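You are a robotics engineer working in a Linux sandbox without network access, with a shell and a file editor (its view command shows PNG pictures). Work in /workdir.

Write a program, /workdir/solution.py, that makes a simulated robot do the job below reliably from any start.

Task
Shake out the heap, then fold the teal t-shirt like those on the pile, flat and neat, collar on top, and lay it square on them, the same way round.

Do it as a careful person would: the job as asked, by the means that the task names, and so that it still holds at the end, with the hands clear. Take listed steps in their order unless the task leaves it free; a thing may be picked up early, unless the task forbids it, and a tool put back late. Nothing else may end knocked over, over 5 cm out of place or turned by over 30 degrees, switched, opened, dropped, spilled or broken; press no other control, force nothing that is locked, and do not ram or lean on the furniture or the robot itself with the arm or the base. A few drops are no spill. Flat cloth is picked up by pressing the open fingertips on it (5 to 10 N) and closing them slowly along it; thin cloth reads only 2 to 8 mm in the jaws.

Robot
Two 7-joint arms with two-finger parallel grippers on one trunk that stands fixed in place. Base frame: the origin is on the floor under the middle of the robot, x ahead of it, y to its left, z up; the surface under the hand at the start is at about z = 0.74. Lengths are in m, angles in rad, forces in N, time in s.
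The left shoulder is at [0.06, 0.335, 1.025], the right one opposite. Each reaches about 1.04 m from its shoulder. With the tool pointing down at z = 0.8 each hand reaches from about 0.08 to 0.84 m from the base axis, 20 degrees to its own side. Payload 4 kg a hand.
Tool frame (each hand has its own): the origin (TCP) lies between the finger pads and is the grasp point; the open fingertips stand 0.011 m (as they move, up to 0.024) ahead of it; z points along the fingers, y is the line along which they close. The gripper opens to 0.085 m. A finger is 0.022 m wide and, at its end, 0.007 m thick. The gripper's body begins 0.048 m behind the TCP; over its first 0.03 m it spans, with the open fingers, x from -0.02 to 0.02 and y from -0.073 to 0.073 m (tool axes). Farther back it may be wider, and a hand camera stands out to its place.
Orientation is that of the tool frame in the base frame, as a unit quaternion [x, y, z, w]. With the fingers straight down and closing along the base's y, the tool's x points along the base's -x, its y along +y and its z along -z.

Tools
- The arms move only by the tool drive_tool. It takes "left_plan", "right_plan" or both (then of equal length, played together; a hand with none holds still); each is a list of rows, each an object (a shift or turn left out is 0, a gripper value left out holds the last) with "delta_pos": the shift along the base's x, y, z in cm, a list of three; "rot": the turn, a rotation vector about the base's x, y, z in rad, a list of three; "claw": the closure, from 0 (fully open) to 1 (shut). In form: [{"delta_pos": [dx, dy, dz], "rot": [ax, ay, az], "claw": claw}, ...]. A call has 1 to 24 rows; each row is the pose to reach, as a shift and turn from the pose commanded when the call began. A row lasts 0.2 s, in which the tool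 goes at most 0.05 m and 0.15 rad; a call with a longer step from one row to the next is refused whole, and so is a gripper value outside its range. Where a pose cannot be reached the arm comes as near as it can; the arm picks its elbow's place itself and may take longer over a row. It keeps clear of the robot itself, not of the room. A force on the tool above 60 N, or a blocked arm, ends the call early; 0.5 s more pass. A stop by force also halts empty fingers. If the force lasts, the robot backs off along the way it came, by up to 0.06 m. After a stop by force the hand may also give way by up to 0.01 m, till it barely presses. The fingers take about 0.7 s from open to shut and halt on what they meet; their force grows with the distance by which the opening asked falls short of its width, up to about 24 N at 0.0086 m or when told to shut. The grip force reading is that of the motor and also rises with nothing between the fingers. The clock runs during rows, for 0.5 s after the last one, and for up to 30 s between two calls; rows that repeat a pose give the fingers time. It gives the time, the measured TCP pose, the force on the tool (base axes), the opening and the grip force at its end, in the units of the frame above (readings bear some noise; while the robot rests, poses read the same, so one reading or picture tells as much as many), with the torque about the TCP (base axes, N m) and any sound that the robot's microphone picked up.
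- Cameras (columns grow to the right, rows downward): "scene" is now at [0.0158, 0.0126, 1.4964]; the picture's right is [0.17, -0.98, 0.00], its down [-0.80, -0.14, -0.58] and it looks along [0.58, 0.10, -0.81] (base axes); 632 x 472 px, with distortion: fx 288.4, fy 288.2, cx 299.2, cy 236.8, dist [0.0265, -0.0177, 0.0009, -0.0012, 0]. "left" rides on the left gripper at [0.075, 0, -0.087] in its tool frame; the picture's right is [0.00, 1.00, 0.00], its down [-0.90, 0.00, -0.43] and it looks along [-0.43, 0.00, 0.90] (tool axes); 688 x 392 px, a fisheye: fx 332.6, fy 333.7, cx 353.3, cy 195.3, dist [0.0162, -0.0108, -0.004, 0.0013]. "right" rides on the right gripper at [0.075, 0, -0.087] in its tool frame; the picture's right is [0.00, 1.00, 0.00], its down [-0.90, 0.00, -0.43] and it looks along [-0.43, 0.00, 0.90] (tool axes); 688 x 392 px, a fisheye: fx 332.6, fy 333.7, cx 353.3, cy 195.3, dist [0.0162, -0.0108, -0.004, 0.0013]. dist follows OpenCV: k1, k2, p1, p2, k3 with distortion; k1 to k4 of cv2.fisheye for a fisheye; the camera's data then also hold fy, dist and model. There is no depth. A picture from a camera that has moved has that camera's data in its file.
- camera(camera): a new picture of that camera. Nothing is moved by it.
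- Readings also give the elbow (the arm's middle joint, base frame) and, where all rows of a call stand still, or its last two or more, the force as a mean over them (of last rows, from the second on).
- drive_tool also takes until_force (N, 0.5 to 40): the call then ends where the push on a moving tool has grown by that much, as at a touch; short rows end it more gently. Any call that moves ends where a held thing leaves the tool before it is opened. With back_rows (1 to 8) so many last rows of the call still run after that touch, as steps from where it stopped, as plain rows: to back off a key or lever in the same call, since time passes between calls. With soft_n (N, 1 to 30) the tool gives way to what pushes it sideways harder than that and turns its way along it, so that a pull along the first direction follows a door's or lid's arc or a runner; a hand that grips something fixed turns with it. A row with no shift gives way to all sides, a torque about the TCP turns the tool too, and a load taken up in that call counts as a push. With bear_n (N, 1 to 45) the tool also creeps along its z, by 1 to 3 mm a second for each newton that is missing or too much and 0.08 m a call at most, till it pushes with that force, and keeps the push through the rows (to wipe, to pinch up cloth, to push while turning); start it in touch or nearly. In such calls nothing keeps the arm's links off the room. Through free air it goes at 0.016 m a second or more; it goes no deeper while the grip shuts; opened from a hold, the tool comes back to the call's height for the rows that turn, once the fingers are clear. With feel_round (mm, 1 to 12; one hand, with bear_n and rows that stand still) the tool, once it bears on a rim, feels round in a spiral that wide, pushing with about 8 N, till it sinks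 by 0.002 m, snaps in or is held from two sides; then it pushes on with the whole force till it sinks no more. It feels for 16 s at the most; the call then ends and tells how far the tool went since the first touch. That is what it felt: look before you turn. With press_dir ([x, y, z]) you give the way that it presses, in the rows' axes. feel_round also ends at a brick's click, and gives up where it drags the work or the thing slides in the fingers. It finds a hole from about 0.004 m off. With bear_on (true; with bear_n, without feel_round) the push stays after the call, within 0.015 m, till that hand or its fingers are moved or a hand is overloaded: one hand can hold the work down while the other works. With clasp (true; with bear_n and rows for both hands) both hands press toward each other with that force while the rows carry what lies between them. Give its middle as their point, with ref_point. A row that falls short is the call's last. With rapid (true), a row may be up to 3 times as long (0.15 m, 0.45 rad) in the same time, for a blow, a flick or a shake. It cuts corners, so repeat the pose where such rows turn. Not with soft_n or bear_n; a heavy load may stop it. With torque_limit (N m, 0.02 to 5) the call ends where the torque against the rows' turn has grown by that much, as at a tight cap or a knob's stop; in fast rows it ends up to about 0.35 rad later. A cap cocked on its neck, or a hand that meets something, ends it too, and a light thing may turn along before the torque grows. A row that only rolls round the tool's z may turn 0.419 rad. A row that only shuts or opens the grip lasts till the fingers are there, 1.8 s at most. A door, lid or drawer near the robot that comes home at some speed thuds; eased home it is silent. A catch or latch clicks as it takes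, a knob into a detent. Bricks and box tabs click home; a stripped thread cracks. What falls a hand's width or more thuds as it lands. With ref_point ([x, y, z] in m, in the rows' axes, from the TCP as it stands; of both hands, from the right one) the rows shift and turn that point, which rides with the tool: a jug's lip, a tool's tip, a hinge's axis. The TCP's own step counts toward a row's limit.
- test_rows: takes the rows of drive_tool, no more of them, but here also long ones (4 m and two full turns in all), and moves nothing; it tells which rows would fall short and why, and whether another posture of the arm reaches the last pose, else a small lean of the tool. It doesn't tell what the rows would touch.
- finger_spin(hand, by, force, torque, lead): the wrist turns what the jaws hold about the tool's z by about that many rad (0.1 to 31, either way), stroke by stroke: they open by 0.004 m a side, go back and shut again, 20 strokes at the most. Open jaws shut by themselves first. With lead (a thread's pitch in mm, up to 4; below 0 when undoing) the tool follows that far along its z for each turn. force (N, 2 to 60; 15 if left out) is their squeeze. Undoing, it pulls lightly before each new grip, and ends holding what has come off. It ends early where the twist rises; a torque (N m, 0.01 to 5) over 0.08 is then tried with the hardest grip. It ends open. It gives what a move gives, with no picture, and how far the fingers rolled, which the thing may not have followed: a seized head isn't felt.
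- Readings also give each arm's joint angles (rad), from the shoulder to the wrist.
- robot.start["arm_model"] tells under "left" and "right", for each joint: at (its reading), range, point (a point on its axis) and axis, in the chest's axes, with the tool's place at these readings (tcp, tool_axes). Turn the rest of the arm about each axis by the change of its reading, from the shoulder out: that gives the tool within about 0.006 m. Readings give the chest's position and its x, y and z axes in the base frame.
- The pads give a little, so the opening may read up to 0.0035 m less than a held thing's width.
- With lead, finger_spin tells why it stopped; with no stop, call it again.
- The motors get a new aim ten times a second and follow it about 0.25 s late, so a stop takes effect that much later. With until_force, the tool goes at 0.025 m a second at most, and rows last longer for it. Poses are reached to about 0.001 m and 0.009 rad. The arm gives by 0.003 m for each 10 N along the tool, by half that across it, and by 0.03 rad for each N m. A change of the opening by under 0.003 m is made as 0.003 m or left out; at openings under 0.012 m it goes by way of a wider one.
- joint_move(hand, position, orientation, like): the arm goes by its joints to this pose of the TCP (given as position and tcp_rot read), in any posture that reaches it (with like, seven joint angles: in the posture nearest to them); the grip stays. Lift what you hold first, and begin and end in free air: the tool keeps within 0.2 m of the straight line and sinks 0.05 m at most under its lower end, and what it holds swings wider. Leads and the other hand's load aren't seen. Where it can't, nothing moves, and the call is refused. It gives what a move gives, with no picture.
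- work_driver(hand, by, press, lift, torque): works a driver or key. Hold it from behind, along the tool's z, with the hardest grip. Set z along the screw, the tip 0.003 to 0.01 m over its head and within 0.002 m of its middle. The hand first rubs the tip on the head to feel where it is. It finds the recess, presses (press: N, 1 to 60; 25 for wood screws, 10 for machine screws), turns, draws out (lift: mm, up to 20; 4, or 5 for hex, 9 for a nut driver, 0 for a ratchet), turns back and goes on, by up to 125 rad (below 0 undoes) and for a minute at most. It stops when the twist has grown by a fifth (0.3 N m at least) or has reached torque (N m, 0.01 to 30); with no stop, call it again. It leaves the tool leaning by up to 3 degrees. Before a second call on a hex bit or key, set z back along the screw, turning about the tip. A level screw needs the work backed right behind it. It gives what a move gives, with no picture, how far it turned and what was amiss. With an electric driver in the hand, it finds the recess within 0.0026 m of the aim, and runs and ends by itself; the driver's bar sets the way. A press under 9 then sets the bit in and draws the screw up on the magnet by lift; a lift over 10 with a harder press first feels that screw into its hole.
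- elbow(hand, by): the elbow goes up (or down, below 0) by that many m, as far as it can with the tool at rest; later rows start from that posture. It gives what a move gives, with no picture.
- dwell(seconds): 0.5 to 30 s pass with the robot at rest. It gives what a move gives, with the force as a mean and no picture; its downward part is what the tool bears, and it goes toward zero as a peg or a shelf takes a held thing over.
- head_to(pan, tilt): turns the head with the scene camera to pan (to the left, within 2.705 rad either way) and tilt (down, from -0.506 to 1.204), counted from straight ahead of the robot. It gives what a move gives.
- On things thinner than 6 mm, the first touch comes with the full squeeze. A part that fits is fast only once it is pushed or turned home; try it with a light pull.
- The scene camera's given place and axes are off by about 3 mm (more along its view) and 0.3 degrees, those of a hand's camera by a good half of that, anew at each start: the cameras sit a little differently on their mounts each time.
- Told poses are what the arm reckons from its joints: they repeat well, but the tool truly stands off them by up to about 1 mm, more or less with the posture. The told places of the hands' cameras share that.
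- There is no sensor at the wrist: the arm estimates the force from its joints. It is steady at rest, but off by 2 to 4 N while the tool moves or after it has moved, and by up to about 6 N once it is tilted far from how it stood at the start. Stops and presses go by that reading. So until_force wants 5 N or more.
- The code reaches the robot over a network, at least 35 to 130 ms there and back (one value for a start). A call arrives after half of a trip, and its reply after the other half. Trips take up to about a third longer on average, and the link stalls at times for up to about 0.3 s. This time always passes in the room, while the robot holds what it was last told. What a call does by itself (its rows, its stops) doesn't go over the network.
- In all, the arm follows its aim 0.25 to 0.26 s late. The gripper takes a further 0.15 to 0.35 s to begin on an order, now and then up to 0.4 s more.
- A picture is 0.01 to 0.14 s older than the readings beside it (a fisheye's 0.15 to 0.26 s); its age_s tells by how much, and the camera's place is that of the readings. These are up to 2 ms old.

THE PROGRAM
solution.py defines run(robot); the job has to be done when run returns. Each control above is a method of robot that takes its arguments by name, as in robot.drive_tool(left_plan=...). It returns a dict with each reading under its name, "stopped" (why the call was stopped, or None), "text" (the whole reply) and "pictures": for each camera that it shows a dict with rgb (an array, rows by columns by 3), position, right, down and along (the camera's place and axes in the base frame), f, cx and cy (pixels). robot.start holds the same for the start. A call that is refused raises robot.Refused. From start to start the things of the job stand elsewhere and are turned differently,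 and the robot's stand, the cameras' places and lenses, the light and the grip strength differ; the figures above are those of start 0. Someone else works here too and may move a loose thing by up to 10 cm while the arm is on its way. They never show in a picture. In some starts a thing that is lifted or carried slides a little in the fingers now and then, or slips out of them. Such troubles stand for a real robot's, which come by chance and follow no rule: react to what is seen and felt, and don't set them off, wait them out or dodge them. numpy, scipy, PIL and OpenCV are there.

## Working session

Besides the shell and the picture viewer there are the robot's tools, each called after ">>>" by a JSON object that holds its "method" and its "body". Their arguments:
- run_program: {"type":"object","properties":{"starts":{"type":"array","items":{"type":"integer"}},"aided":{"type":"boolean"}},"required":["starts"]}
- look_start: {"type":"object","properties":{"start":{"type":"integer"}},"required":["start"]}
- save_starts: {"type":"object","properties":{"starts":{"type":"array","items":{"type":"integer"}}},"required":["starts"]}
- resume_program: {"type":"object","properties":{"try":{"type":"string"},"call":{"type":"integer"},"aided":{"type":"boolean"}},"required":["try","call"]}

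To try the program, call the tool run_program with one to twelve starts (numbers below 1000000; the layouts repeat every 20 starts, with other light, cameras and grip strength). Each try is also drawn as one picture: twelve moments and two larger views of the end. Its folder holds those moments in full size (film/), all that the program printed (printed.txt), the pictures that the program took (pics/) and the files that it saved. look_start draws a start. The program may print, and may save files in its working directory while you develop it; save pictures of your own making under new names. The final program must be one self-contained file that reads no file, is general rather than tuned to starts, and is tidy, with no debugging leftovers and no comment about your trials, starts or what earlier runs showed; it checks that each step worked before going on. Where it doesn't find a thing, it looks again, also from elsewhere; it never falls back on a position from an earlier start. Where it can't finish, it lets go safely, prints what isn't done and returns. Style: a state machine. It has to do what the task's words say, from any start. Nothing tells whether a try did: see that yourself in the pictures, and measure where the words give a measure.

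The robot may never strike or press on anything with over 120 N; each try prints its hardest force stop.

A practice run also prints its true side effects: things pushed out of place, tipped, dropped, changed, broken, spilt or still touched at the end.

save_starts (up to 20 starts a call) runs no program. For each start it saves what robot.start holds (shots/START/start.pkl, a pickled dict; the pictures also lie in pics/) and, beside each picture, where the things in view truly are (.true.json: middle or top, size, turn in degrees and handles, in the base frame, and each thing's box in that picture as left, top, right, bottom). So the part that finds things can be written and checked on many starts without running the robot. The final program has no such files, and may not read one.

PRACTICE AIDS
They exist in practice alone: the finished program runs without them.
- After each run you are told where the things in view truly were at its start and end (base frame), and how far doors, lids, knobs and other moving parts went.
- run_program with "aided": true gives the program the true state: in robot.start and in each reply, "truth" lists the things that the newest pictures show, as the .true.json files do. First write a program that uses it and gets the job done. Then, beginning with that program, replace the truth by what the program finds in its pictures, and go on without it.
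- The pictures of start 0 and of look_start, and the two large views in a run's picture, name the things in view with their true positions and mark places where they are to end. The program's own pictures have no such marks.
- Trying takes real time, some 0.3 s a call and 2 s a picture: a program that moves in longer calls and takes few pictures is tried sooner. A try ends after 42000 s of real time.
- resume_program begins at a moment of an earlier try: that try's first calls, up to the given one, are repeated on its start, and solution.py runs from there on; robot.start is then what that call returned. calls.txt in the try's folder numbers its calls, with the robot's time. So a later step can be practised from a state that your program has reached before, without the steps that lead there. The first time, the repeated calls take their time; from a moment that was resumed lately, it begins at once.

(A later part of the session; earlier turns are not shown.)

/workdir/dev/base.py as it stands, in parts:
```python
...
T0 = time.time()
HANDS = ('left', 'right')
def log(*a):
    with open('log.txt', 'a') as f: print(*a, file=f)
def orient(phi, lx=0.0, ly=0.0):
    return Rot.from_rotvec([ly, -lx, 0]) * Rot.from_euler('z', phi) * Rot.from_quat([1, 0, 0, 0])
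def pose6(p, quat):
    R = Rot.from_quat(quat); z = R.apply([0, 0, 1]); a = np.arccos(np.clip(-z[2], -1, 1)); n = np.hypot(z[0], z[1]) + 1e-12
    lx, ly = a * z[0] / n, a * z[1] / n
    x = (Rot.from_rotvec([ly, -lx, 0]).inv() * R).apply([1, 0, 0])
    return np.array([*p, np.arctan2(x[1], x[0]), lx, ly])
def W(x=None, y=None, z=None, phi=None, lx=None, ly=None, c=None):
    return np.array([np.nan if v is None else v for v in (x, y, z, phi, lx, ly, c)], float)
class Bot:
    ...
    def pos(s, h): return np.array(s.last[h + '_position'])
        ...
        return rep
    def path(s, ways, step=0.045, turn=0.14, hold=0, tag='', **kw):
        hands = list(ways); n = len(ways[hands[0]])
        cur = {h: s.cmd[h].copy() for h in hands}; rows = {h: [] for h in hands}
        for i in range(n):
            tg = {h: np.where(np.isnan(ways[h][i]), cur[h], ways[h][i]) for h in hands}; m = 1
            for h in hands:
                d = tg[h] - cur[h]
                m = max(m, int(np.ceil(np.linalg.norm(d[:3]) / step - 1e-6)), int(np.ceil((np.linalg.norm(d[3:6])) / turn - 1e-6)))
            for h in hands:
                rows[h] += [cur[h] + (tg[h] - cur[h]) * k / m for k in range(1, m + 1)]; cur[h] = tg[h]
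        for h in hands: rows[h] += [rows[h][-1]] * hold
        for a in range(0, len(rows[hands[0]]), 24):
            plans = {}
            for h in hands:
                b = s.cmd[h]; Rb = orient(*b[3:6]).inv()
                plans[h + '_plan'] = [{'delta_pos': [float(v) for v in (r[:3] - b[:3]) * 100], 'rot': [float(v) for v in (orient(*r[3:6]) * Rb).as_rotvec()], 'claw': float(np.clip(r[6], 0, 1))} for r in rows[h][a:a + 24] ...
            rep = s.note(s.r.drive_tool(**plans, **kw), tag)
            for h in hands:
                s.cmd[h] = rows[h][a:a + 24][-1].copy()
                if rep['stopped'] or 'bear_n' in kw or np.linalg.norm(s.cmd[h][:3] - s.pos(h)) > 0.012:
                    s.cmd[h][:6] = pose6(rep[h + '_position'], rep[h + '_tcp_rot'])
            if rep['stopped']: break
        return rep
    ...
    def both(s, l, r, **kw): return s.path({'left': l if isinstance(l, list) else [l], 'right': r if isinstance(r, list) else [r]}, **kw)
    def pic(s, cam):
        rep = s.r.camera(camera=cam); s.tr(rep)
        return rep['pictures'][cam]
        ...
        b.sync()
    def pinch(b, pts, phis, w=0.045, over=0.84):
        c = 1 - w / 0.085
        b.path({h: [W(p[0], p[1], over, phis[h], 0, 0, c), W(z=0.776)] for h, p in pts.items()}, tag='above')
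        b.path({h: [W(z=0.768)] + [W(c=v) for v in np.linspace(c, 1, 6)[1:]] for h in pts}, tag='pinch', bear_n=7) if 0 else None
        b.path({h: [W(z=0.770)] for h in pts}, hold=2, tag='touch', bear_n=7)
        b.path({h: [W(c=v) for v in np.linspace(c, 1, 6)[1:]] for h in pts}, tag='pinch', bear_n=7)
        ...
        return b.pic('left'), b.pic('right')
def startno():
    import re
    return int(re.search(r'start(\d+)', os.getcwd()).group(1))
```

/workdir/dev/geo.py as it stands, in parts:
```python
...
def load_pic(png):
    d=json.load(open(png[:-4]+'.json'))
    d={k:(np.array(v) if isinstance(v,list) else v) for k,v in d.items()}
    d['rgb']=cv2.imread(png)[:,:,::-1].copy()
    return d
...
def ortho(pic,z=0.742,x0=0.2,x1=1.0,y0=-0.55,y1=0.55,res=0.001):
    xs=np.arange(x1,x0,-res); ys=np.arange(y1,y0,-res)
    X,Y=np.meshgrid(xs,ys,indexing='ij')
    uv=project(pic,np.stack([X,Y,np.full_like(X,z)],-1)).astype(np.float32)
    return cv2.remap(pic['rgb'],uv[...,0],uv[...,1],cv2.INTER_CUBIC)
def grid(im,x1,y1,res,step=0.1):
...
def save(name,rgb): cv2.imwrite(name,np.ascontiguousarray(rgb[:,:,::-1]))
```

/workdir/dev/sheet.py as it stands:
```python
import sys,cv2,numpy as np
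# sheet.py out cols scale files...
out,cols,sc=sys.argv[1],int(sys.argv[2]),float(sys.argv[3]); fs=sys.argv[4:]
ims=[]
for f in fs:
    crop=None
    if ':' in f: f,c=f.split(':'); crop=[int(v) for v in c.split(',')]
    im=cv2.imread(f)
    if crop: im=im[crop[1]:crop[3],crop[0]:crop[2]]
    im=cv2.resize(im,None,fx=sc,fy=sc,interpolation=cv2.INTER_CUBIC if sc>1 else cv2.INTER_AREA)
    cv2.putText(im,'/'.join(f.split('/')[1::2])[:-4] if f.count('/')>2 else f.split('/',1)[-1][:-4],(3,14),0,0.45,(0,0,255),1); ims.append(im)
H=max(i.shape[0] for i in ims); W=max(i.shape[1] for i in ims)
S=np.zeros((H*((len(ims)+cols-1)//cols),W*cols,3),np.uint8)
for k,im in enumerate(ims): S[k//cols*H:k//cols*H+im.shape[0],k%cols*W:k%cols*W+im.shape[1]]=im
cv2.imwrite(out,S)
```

```bash
cd /workdir && cut -c1-200 runs/004_start1/log.txt | grep -v truth; tail -12 runs/004_start4/log.txt | grep -v truth| cut -c1-250; cat > dev/top.py <<'E'
import sys; sys.path.insert(0,'/workdir/dev')
from geo import *
# top.py out cols res files
out,cols,res=sys.argv[1],int(sys.argv[2]),float(sys.argv[3]); ims=[]
box=dict(x0=0.24,x1=0.84,y0=-0.22,y1=0.38)
for f in sys.argv[4:]:
    z=0.745; b=box
    if ':' in f:
        f,c=f.split(':'); c=[float(v) for v in c.split(',')]; b=dict(x0=c[0],x1=c[1],y0=c[2],y1=c[3]); z=c[4] if len(c)>4 else z
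    im=grid(ortho(load_pic(f),z=z,res=res,**b),b['x1'],b['y1'],res)
    cv2.putText(im,'/'.join(f.split('/')[1::2])[:-4],(3,im.shape[0]-5),0,0.45,(255,0,0),1); ims.append(im)
H=max(i.shape[0] for i in ims); W=max(i.shape[1] for i in ims)
S=np.zeros((H*((len(ims)+cols-1)//cols),W*cols,3),np.uint8)
for k,im in enumerate(ims): S[k//cols*H:k//cols*H+im.shape[0],k%cols*W:k%cols*W+im.shape[1]]=im
save(out,S)
E
ls runs/004_start1/pics/*png runs/004_start4/pics/*png | tr '\n' ' '; python3 dev/top.py pics/a.png 2 0.001 $(ls runs/004_start1/pics/*left.png | tail -2) $(ls runs/004_start1/pics/*right.png | tail -1) $(ls runs/004_start4/pics/*left.png | tail -1)
```

```text
start t=0.0 l p[0.434 0.15  1.083] F[0. 0. 0.] o0.0851 g0 ey0.34 r p[ 0.522 -0.153  1.026] F[0. 0. 0.] o0.0851 g0 ey-0.34 real 0 
jm t=9.0 l p[0.45 0.2  1.05] F[ 1.   0.3 -0.4] o0.0851 g0 ey0.31 r p[ 0.522 -0.153  1.026] F[-0.2 -0.2 -0.5] o0.0851 g0 ey-0.34 real 6 
jm t=17.8 l p[0.45 0.2  1.05] F[1.6 0.2 0.2] o0.0851 g0 ey0.31 r p[ 0.45 -0.2   1.05] F[-0.3  0.2 -1.3] o0.0851 g0 ey-0.29 real 12 
above t=21.1 l p[0.506 0.108 0.776] F[0.7 0.7 0.8] o0.0451 g0 ey0.17 r p[ 0.609 -0.052  0.776] F[ 0.9  0.4 -0.1] o0.0448 g0 ey-0.12 real 20 
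touch t=22.3 l p[0.506 0.108 0.764] F[-0.1  1.9  5.5] o0.0456 g1 ey0.17 r p[ 0.609 -0.052  0.765] F[-0.6  0.9  4.8] o0.0451 g2 ey-0.12 real 37 
pinch t=25.9 l p[0.507 0.107 0.766] F[1.1 0.8 7.3] o0.0035 g34 ey0.17 r p[ 0.609 -0.052  0.767] F[-1.4  0.3  7.6] o0.0029 g42 ey-0.12 real 129 
lift t=28.9 l p[0.52  0.306 1.116] F[ 1.6 -0.8 -0.5] o0.0035 g34 ey0.30 r p[ 0.519 -0.145  1.115] F[ 2.   0.  -0.7] o0.0029 g42 ey-0.22 real 197 
lay t=35.7 l p[0.389 0.306 0.769] F[ 2.6 -0.7  1.4] o0.0035 g34 ey0.28 r p[ 0.39  -0.145  0.768] F[3.3 2.9 2.5] o0.0029 g42 ey0.03 real 321 
release t=38.5 l p[0.39  0.306 0.897] F[0.7 1.  1. ] o0.0472 g0 ey0.29 r p[ 0.39  -0.146  0.895] F[ 0.6 -0.5 -1.9] o0.0472 g0 ey-0.01 real 346 
look t=41.7 l p[0.429 0.231 1.117] F[ 1.3  0.8 -0.7] o0.0851 g0 ey0.34 r p[ 0.43  -0.07   1.115] F[1.  1.6 1.4] o0.0851 g0 ey-0.14 real 348 
above t=45.2 l p[0.626 0.238 0.772] F[1.5 1.1 0.7] o0.0448 g0 ey0.22 r p[ 0.641 -0.031  0.77 ] F[ 1.5 -0.4 -0.6] o0.0451 g0 ey-0.02 real 354 
touch t=46.4 l p[0.625 0.238 0.763] F[0.1 1.4 6.5] o0.0451 g1 ey0.22 r p[ 0.641 -0.031  0.764] F[ 0.3 -1.2  8. ] o0.0456 g2 ey-0.02 real 361 
pinch t=50.0 l p[0.625 0.238 0.766] F[ 0.4 -0.2  7.3] o0.0024 g39 ey0.22 r p[ 0.64  -0.031  0.766] F[-2.1 -0.7  6.8] o0.0024 g42 ey-0.02 real 388 
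lift t=53.6 l p[0.401 0.22  1.156] F[ 0.2  2.1 -1.2] o0.0024 g38 ey0.30 r p[ 0.401 -0.06   1.155] F[-0.4  0.2 -2. ] o0.0024 g42 ey-0.10 real 418 
lay t=58.5 l p[0.689 0.22  0.769] F[1.7 0.9 0.3] o0.0024 g38 ey0.22 r p[ 0.691 -0.06   0.767] F[0.9 0.5 0.1] o0.0024 g42 ey-0.08 real 456 
release t=61.2 l p[0.69  0.219 0.895] F[0.  1.9 0.3] o0.0472 g0 ey0.23 r p[ 0.691 -0.059  0.895] F[1.2 0.1 0.3] o0.0467 g0 ey-0.11 real 469 
look t=65.2 l p[0.43  0.231 1.116] F[ 1.2  1.9 -0.8] o0.0851 g0 ey0.34 r p[ 0.43  -0.071  1.115] F[ 0.5  0.2 -2.4] o0.0851 g0 ey-0.22 real 472 
lift t=29.1 l p[0.519 0.306 1.117] F[ 1.7 -3.2 -1.2] o0.0036 g26 ey0.30 r p[ 0.52  -0.145  1.116] F[-0.2  3.1 -0.1] o0.0027 g26 ey-0.22 real 208 
turn t=31.7 l p[0.694 0.217 1.075] F[ 0.1 -0.7 -0.1] o0.0036 g26 ey0.27 r p[ 0.325 -0.033  1.076] F[ 0.3  0.8 -0.1] o0.0027 g26 ey-0.24 real 257 
   !! left hand out of reach, approached as far as the arm can: row 8 (row 8: joint 4, 6 at its end (1 is at the shoulder); short by 0.031 m and 0.14 rad)
lay t=33.4 l p[0.693 0.183 1.069] F[0.7 0.2 0.1] o0.0036 g26 ey0.25 r p[ 0.325 -0.036  1.071] F[-0.9  0.5  0.2] o0.0027 g26 ey-0.25 real 287 
   !! left hand out of reach, approached as far as the arm can: row 1 (row 1: joint 4, 6 at its end (1 is at the shoulder); short by 0.012 m and 0.0 rad)
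release t=36.7 l p[0.692 0.184 0.901] F[ 1.6 -0.3 -0.7] o0.0468 g0 ey0.23 r p[ 0.325 -0.036  0.899] F[0.  0.8 0.8] o0.0473 g0 ey-0.18 real 316 
look t=40.8 l p[0.43  0.231 1.121] F[ 2.1 -1.2 -0.7] o0.0848 g0 ey0.34 r p[ 0.43 -0.07  1.12] F[ 0.8  1.4 -0.8] o0.0853 g0 ey-0.28 real 319 
runs/004_start1/pics/000_left.png runs/004_start1/pics/000_right.png runs/004_start1/pics/000_scene.png runs/004_start1/pics/010_scene.png runs/004_start1/pics/013_scene.png runs/004_start1/pics/017_left.png runs/004_start1/pics/018_right.png runs/004_start1/pics/024_scene.png runs/004_start1/pics/026_scene.png runs/004_start1/pics/030_left.png runs/004_start1/pics/031_right.png runs/004_start4/pics/000_left.png runs/004_start4/pics/000_right.png runs/004_start4/pics/000_scene.png runs/004_start4/pics/010_scene.png runs/004_start4/pics/012_scene.png runs/004_start4/pics/014_scene.png runs/004_start4/pics/018_left.png runs/004_start4/pics/019_right.png 
```

View /workdir/pics/a.png

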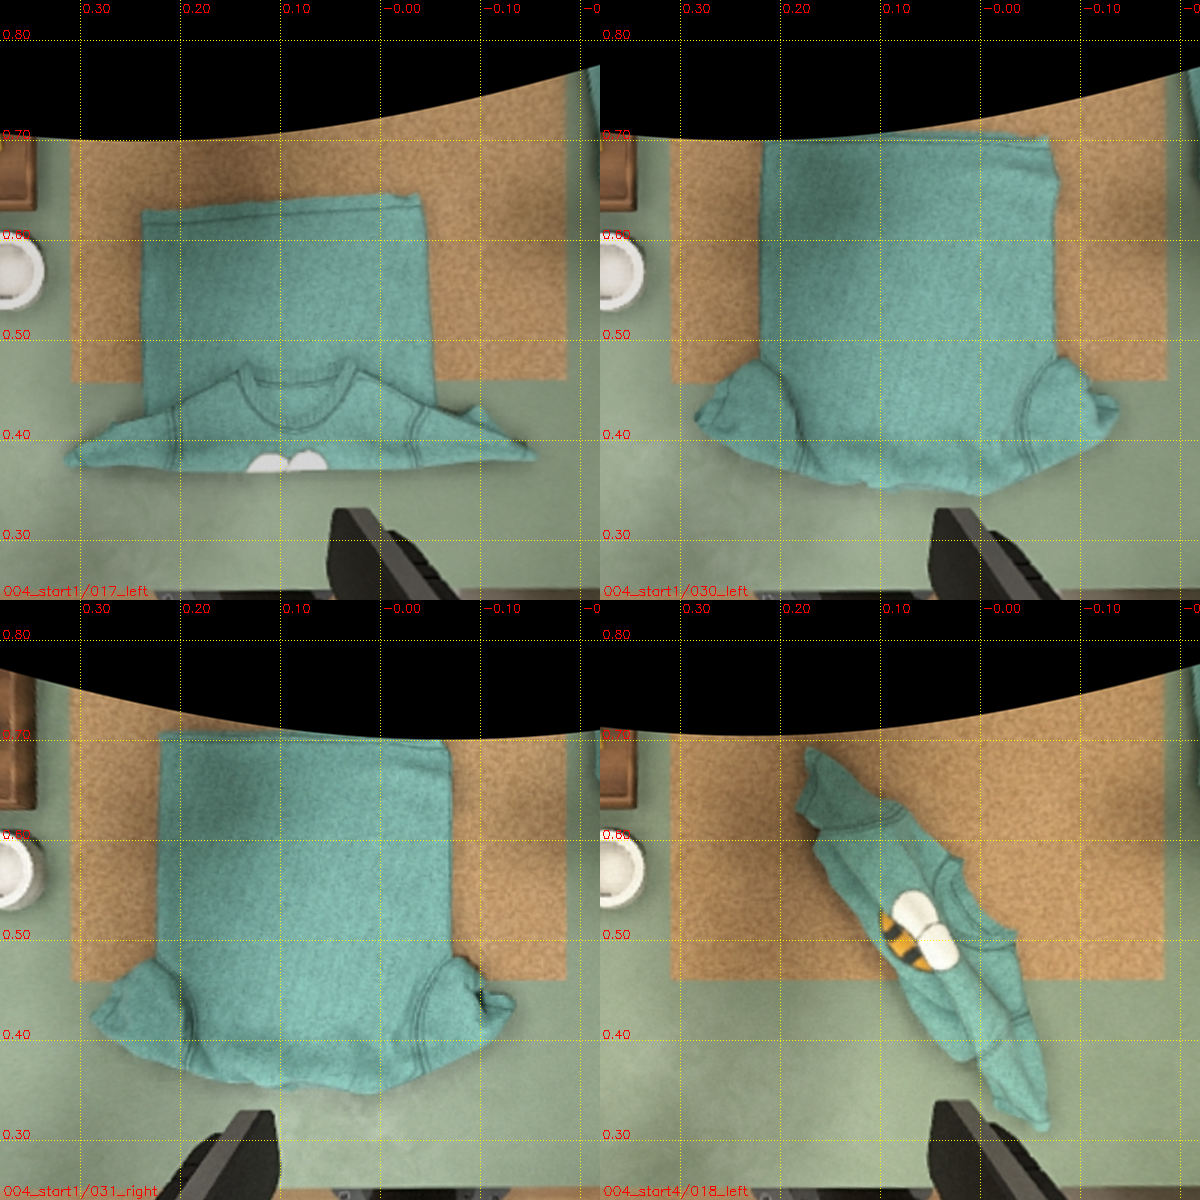

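```bash
cd /workdir && python3 - <<'E'
s=open('dev/base.py').read()
# fingertip-based poses
s=s.replace("return np.array([*p, np.arctan2(x[1], x[0]), lx, ly])","return np.array([*(np.array(p) + TIP * z), np.arctan2(x[1], x[0]), lx, ly])")
s=s.replace("HANDS = ('left', 'right')","HANDS = ('left', 'right'); TIP = 0.024; ZT = 0.741\ndef tcp(r): return r[:3] - TIP * orient(*r[3:6]).apply([0, 0, 1])")
s=s.replace("(r[:3] - b[:3]) * 100","(tcp(r) - tcp(b)) * 100")
s=s.replace("np.linalg.norm(s.cmd[h][:3] - s.pos(h)) > 0.012","np.linalg.norm(tcp(s.cmd[h]) - s.pos(h)) > 0.012")
s=s.replace("step=0.045, turn=0.14","step=0.044, turn=0.14")
i=s.index("    def pinch("); j=s.index("def startno")
s=s[:i]+'''    def pinch(b, pts, phis, w=0.045, over=0.81, z=ZT + 0.008, n=5, shift=None, force=7):
        c = 1 - w / 0.085
        b.path({h: [W(p[0], p[1], over, phis[h], 0, 0, c), W(z=z)] for h, p in pts.items()}, tag='above')
        b.path({h: [W()] for h in pts}, hold=2, tag='touch', bear_n=force)
        shift = shift or {h: np.zeros(2) for h in pts}
        b.path({h: [W(*(b.cmd[h][:2] + np.array(shift[h]) * k / n), c=c + (1 - c) * k / n) for k in range(1, n + 1)] for h in pts}, tag='pinch', bear_n=force)
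    def look(b, x=0.53, y=0.08):
        b.both(W(x - 0.04, y + 0.15, 1.10, 0, 0.35, 0, 0), W(x - 0.04, y - 0.15, 1.10, 0, 0.35, 0, 0), hold=1, tag='look')
        return b.pic('left'), b.pic('right')
'''+s[j:]
s=s.replace("""    import re
""","""    import re
    log(os.getcwd())
""")
open('dev/base.py','w').write(s)
E
cat > dev/e4.py <<'E'
H2 = np.pi / 2
def side_fold(b, sg, yc, hem, slv, lean=0.6, f=0.088):
    far, near = ('left', 'right') if sg > 0 else ('right', 'left')
    b.path({far: [W(0.66, yc + sg * 0.16, 0.95, 0, 0, 0)], near: [W(0.40, yc - sg * 0.05, 0.95, 0, 0, 0)]})
    b.pinch({far: hem, near: slv}, {far: 0, near: 0}, w=0.04)
    b.pic(far); b.pic(near); b.pic('scene')
    ways = {}
    for h in (far, near):
        p = b.cmd[h]; e = sg * (p[1] - yc); end = 2 * f - (e - 0.008) + 0.007
        ways[h] = [W(p[0], yc + sg * (e + (end - e) * (1 - np.cos(t)) / 2), ZT + 0.012 * t / np.pi + 0.004 + 0.45 * (e - end) * np.sin(t), 0, 0, sg * lean * t / np.pi) for t in np.linspace(0, np.pi, 11)[1:]]
    b.path(ways, tag='fold', hold=1)
    b.pic(far); b.pic(near); b.pic('scene')
    b.path({h: [W(c=0.75), W(y=b.cmd[h][1] - sg * 0.02, z=ZT + 0.03), W(z=0.86, ly=0)] for h in ways}, tag='release')
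    b.path({far: [W(z=0.95)], near: [W(0.40, yc - sg * 0.15, 0.95)]})
    b.look()
def run(robot):
    b = Bot(robot); log(os.getcwd())
    b.look()
    side_fold(b, 1, 0.075, [0.692, 0.215], [0.425, 0.272])
    side_fold(b, -1, 0.075, [0.687, -0.064], [0.43, -0.122])
E
cat dev/base.py dev/kin.py dev/e4.py > solution.py
```

```text
(no output)
```

>>> {"method": "resume_program", "body": {"try": "004_start1", "call": 24, "aided": true}}

```text
start 1: the program ran to its end; ended at 117 s after 35 calls; force stops 0; side effects: none; picture: runs/005_start1/film.png
truly, at the start (base frame, m): teal t-shirt middle [0.545, 0.019, 0.774], its own corners (two of the hem, then the upper outer ends) [[0.449, -0.012, 0.743], [0.541, -0.016, 0.741], [0.614, -0.053, 0.744], [0.511, 0.115, 0.741]], the middle of its top edge [0.64, 0.06, 0.751], 23% lying open; folded teal t-shirt middle [0.739, -0.301, 0.77], turned -84.0 degrees; folded teal t-shirt middle [0.744, -0.293, 0.75], turned -86.0 degrees; pot saucer middle [0.567, 0.37, 0.749], turned -90.0 degrees
truly, at the end (base frame, m): teal t-shirt middle [0.512, 0.056, 0.747], its own corners (two of the hem, then the upper outer ends) [[0.708, 0.12, 0.751], [0.708, -0.048, 0.744], [0.434, -0.135, 0.745], [0.417, 0.056, 0.756]], the middle of its top edge [0.351, 0.072, 0.743], 73% lying open; pot saucer middle [0.567, 0.37, 0.749], turned -90.0 degrees; can pot middle [0.567, 0.47, 0.767], turned -90.0 degrees
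```

```bash
cd /workdir && cut -c1-260 runs/005_start1/log.txt | grep -v truth; ls runs/005_start1/pics/ | grep png | tr '\n' ' '; cd runs/005_start1/pics; F=($(ls *png | grep -v ^000)); cd /workdir; P=runs/005_start1/pics; python3 dev/sheet.py pics/a.png 3 0.7 $(for i in 2 3 4 5 6 7 8 9 10 11 12 13 14 15 16; do echo $P/${F[$i]}; done)
```

```text
start t=65.3 l p[0.43  0.23  1.116] F[ 1.   1.8 -0.7] o0.0851 g0 ey0.34 r p[ 0.43  -0.071  1.115] F[ 0.3  0.1 -2.3] o0.0851 g0 ey-0.22 real 332 
/workdir/runs/005_start1
look t=66.7 l p[0.482 0.23  1.123] F[1.  1.2 0.1] o0.0851 g0 ey0.33 r p[ 0.482 -0.07   1.122] F[-1.6  0.1 -1.4] o0.0851 g0 ey-0.18 real 333 
 t=69.4 l p[0.66  0.235 0.975] F[ 1.3  1.1 -0.2] o0.0851 g0 ey0.27 r p[0.4   0.025 0.974] F[ 1.1 -1.1 -0.6] o0.0851 g0 ey-0.10 real 336 
above t=77.2 l p[0.692 0.215 0.773] F[ 1.1  1.6 -0.2] o0.0403 g0 ey0.25 r p[0.425 0.272 0.773] F[ 0.2 -1.1 -0.9] o0.0400 g0 ey0.06 real 346 
touch t=78.4 l p[0.693 0.216 0.765] F[-0.2  0.1  3.3] o0.0403 g0 ey0.25 r p[0.425 0.272 0.765] F[-0.1 -0.7  2. ] o0.0400 g1 ey0.06 real 354 
pinch t=81.3 l p[0.693 0.214 0.767] F[0.1 1.3 2.1] o0.0147 g2 ey0.25 r p[0.426 0.271 0.767] F[ 0.4 -0.2 -1. ] o0.0067 g1 ey0.06 real 379 stopped in row 4 (left hand): the held thing left the tool; the commanded pose is now the 
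   !! stopped in row 4 (left hand): the held thing left the tool; the commanded pose is now the measured one
fold t=87.5 l p[0.692 0.116 0.784] F[ 1.9  0.  -0.5] o0.0024 g30 ey0.12 r p[0.426 0.056 0.776] F[ 0.1 -1.5  0. ] o0.0029 g37 ey-0.29 real 434 
   !! left hand out of reach, approached as far as the arm can: row 10 (row 10: joint 4 at its end (1 is at the shoulder); short by 0.009 m and 0.052 rad)
release t=89.8 l p[0.691 0.112 0.788] F[ 2.9  1.1 -0.8] o0.0216 g0 ey0.12 r p[0.426 0.036 0.79 ] F[ 1.2  0.6 -2.1] o0.0216 g0 ey-0.31 real 453 
   !! left hand out of reach, approached as far as the arm can: row 2 (row 2: joint 4 at its end (1 is at the shoulder); short by 0.019 m and 0.0 rad)
 t=93.1 l p[0.689 0.114 0.849] F[ 2.9  0.6 -0.3] o0.0216 g0 ey0.12 r p[ 0.413 -0.026  0.88 ] F[ 0.  -2.2  0.2] o0.0216 g0 ey-0.35 real 467 
   !! left hand out of reach, approached as far as the arm can: row 3 (row 3: joint 4 at its end (1 is at the shoulder); short by 0.031 m and 0.0 rad)
look t=96.6 l p[0.481 0.23  1.123] F[ 1.2  2.  -0.2] o0.0851 g0 ey0.34 r p[ 0.482 -0.07   1.123] F[-1.2  2.5 -0.1] o0.0851 g0 ey-0.28 real 469 
 t=99.2 l p[0.4   0.125 0.974] F[ 1.5  0.6 -0.6] o0.0851 g0 ey0.34 r p[ 0.661 -0.084  0.976] F[ 1.3 -0.2 -0.8] o0.0851 g0 ey-0.22 real 472 
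above t=102.9 l p[ 0.427 -0.103  0.845] F[0.4 1.1 1.6] o0.0400 g0 ey0.16 r p[ 0.688 -0.063  0.834] F[ 0.4  0.2 -1.1] o0.0400 g0 ey-0.21 real 475 
   !! left hand out of reach, approached as far as the arm can: row 7 (row 7: the arm would meet the other arm; short by 0.022 m and 0.0 rad)
touch t=104.1 l p[ 0.427 -0.104  0.839] F[1.  0.6 0.3] o0.0400 g0 ey0.16 r p[ 0.687 -0.064  0.824] F[ 1.1  1.  -1.1] o0.0400 g0 ey-0.21 real 476 
pinch t=106.8 l p[ 0.428 -0.103  0.829] F[0.5 1.  0.1] o0.0000 g34 ey0.16 r p[ 0.687 -0.064  0.811] F[ 1.5 -1.2 -0.8] o0.0000 g30 ey-0.21 real 478 
fold t=109.9 l p[ 0.427 -0.013  0.849] F[-0.2  1.3  1.4] o0.0000 g33 ey0.30 r p[ 0.685 -0.026  0.811] F[-1.1  0.1 -0.5] o0.0000 g30 ey-0.12 real 483 
   !! right hand out of reach, approached as far as the arm can: row 5 (row 5: joint 4 at its end (1 is at the shoulder); short by 0.013 m and 0.052 rad)
release t=112.2 l p[0.426 0.007 0.794] F[0.4 1.7 1.8] o0.0208 g0 ey0.30 r p[ 0.683 -0.018  0.802] F[ 0.4  0.2 -2.2] o0.0208 g0 ey-0.11 real 486 
   !! right hand out of reach, approached as far as the arm can: row 3 (row 3: joint 4 at its end (1 is at the shoulder); short by 0.014 m and 0.0 rad)
 t=113.3 l p[0.42  0.071 0.845] F[-0.1  2.2 -0.5] o0.0208 g0 ey0.36 r p[ 0.683 -0.018  0.827] F[ 1.1  1.3 -2.1] o0.0208 g0 ey-0.12 real 487 
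   !! right hand out of reach, approached as far as the arm can: row 2 (row 2: joint 4 at its end (1 is at the shoulder); short by 0.025 m and 0.0 rad)
look t=116.6 l p[0.481 0.23  1.122] F[ 0.3 -0.3  0.2] o0.0851 g0 ey0.36 r p[ 0.481 -0.07   1.123] F[ 1.6  0.1 -0.7] o0.0848 g0 ey-0.30 real 489 
033_right.png 035_left.png 036_right.png 042_left.png 043_right.png 044_scene.png 047_left.png 048_right.png 049_scene.png 054_left.png 055_right.png 062_right.png 063_left.png 064_scene.png 066_right.png 067_left.png 068_scene.png 073_left.png 074_right.png 
```

View /workdir/pics/a.png

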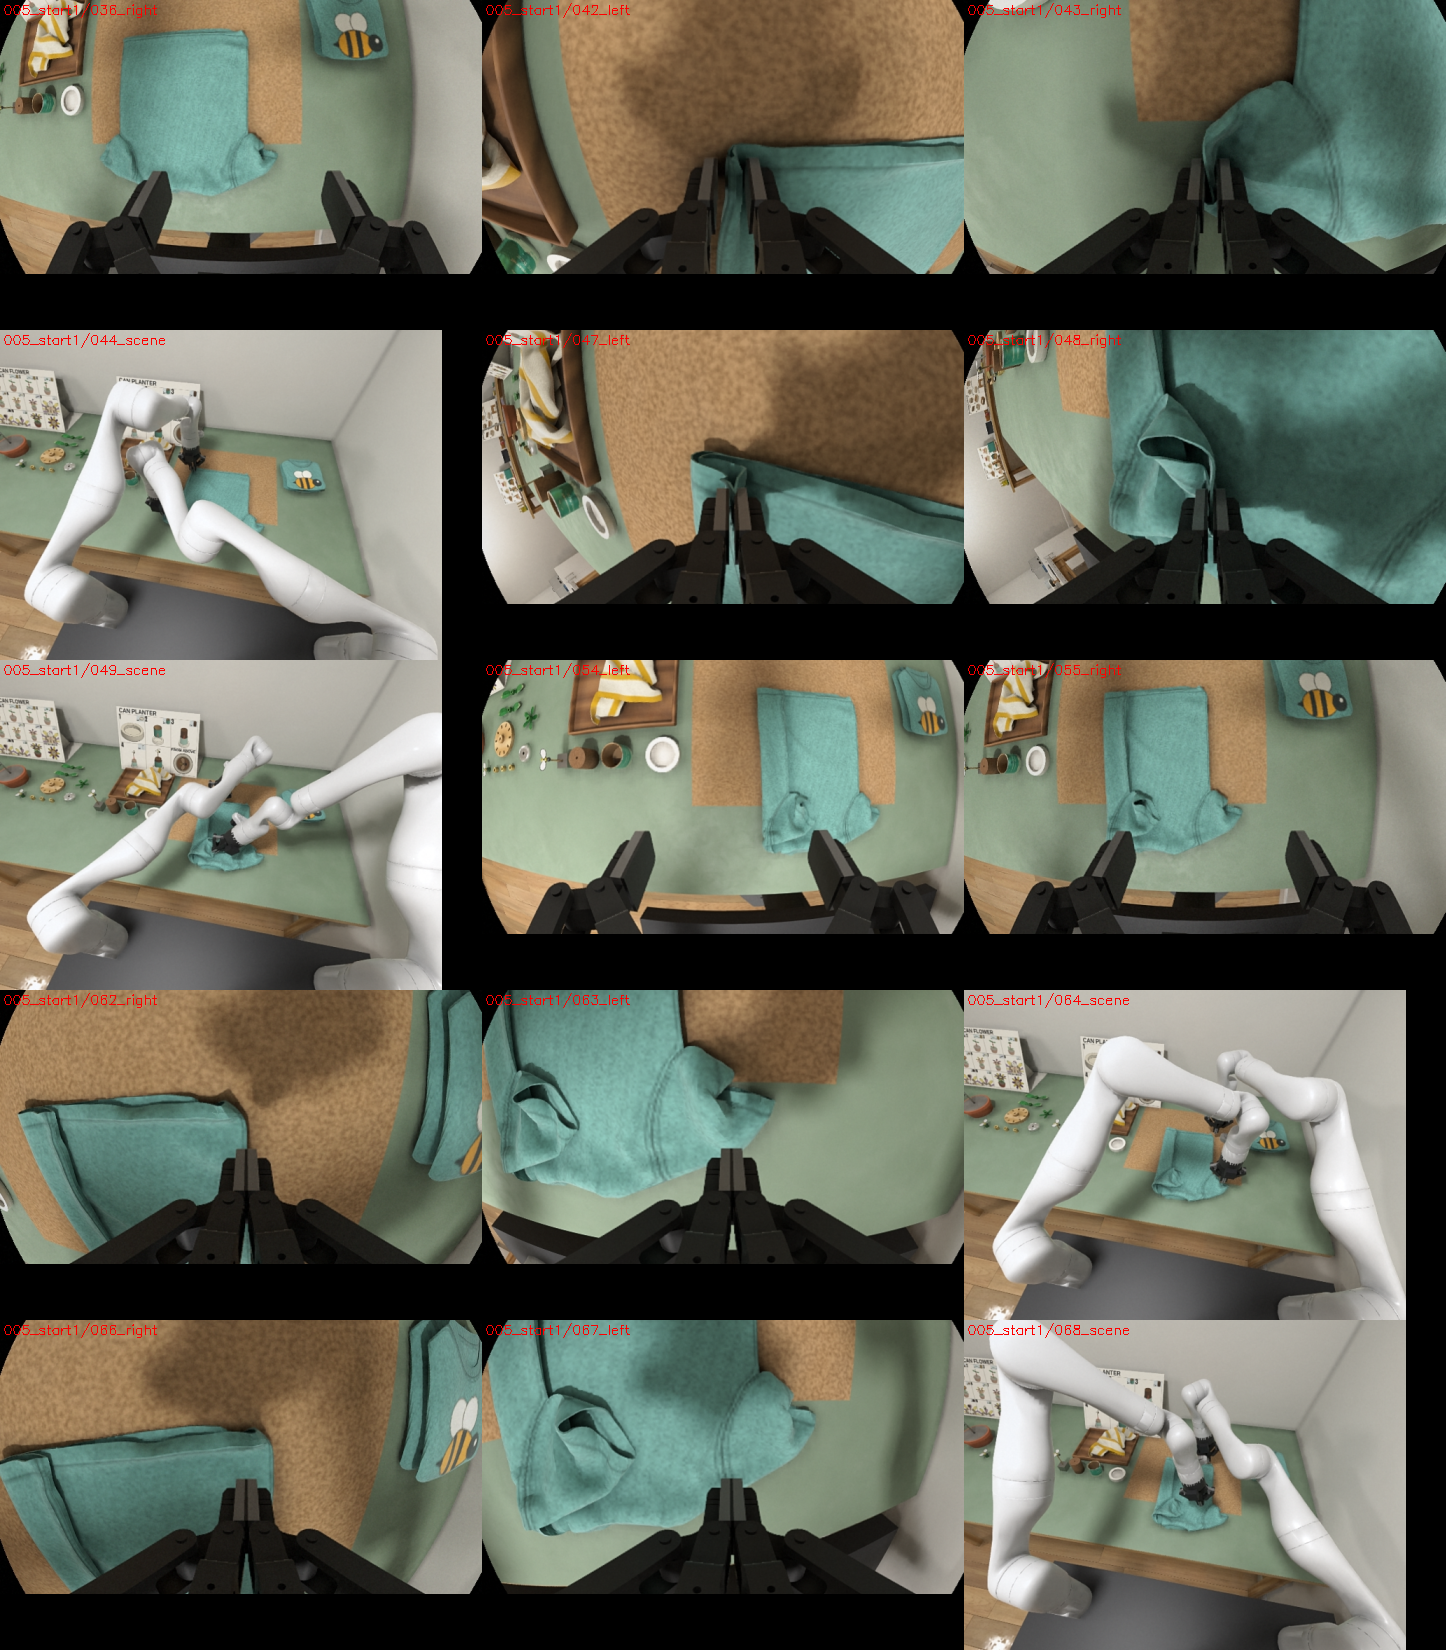

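```bash
cd /workdir && P=runs/005_start1/pics; python3 dev/top.py pics/a.png 2 0.0007 $P/036_right.png:0.3,0.75,-0.17,0.32 $P/074_right.png:0.3,0.75,-0.17,0.32:0.75 runs/002_start0/pics/003_right.png:0.48,0.76,-0.44,-0.14:0.78 runs/004_start1/pics/017_left.png:0.34,0.66,-0.17,0.32
```

```text
Traceback (most recent call last):
  File "/workdir/dev/top.py", line 9, in <module>
    f,c=f.split(':'); c=[float(v) for v in c.split(',')]; b=dict(x0=c[0],x1=c[1],y0=c[2],y1=c[3]); z=c[4] if len(c)>4 else z
    ^^^
ValueError: too many values to unpack (expected 2)
```

View /workdir/pics/a.png

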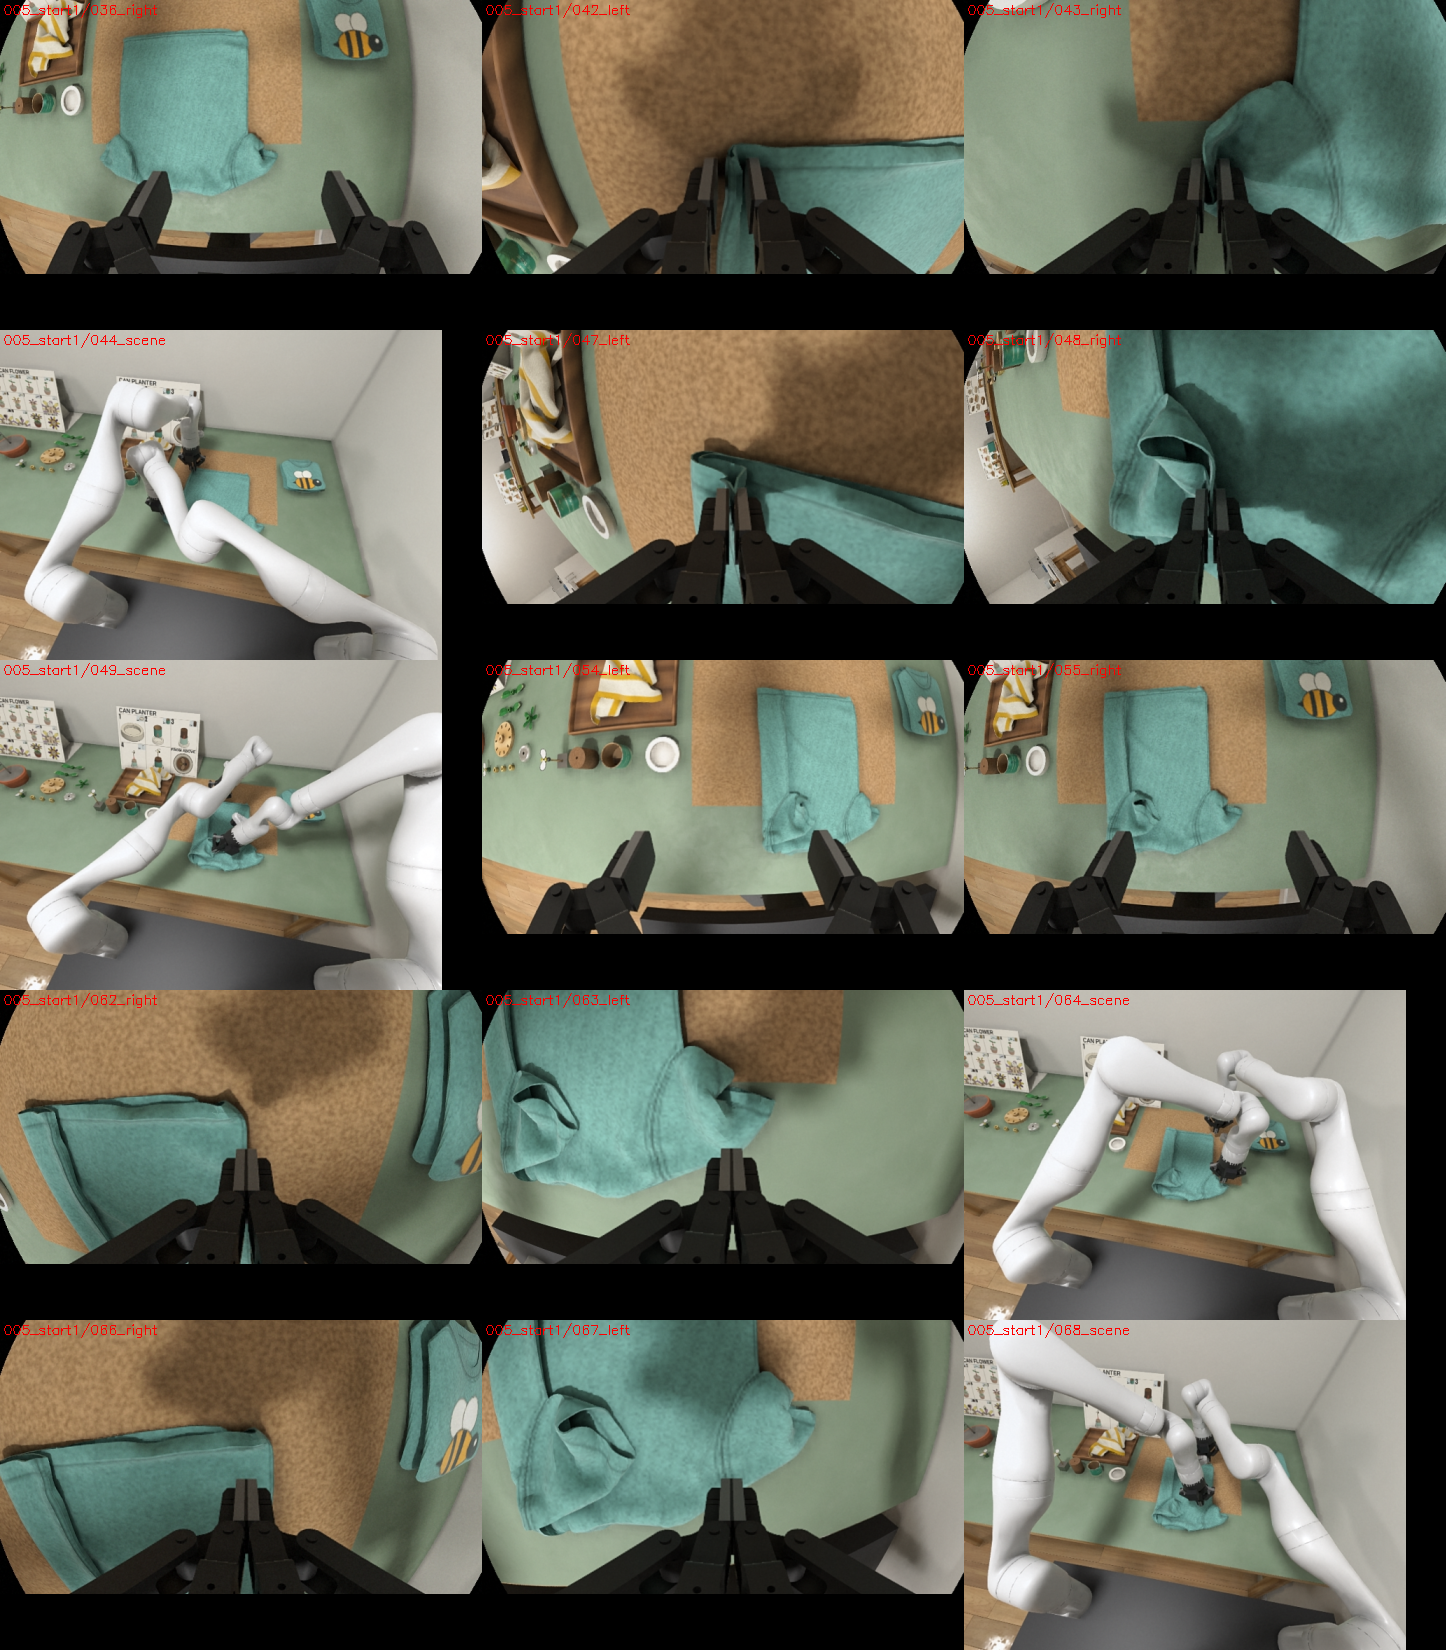

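```bash
cd /workdir && rm pics/a.png; P=runs/005_start1/pics; python3 dev/top.py pics/a.png 2 0.0008 $P/036_right.png:0.3,0.75,-0.17,0.32 $P/074_right.png:0.3,0.75,-0.17,0.32,0.75 runs/002_start0/pics/003_right.png:0.48,0.76,-0.44,-0.14,0.78 runs/004_start1/pics/017_left.png:0.34,0.66,-0.17,0.32
```

```text
(no output)
```

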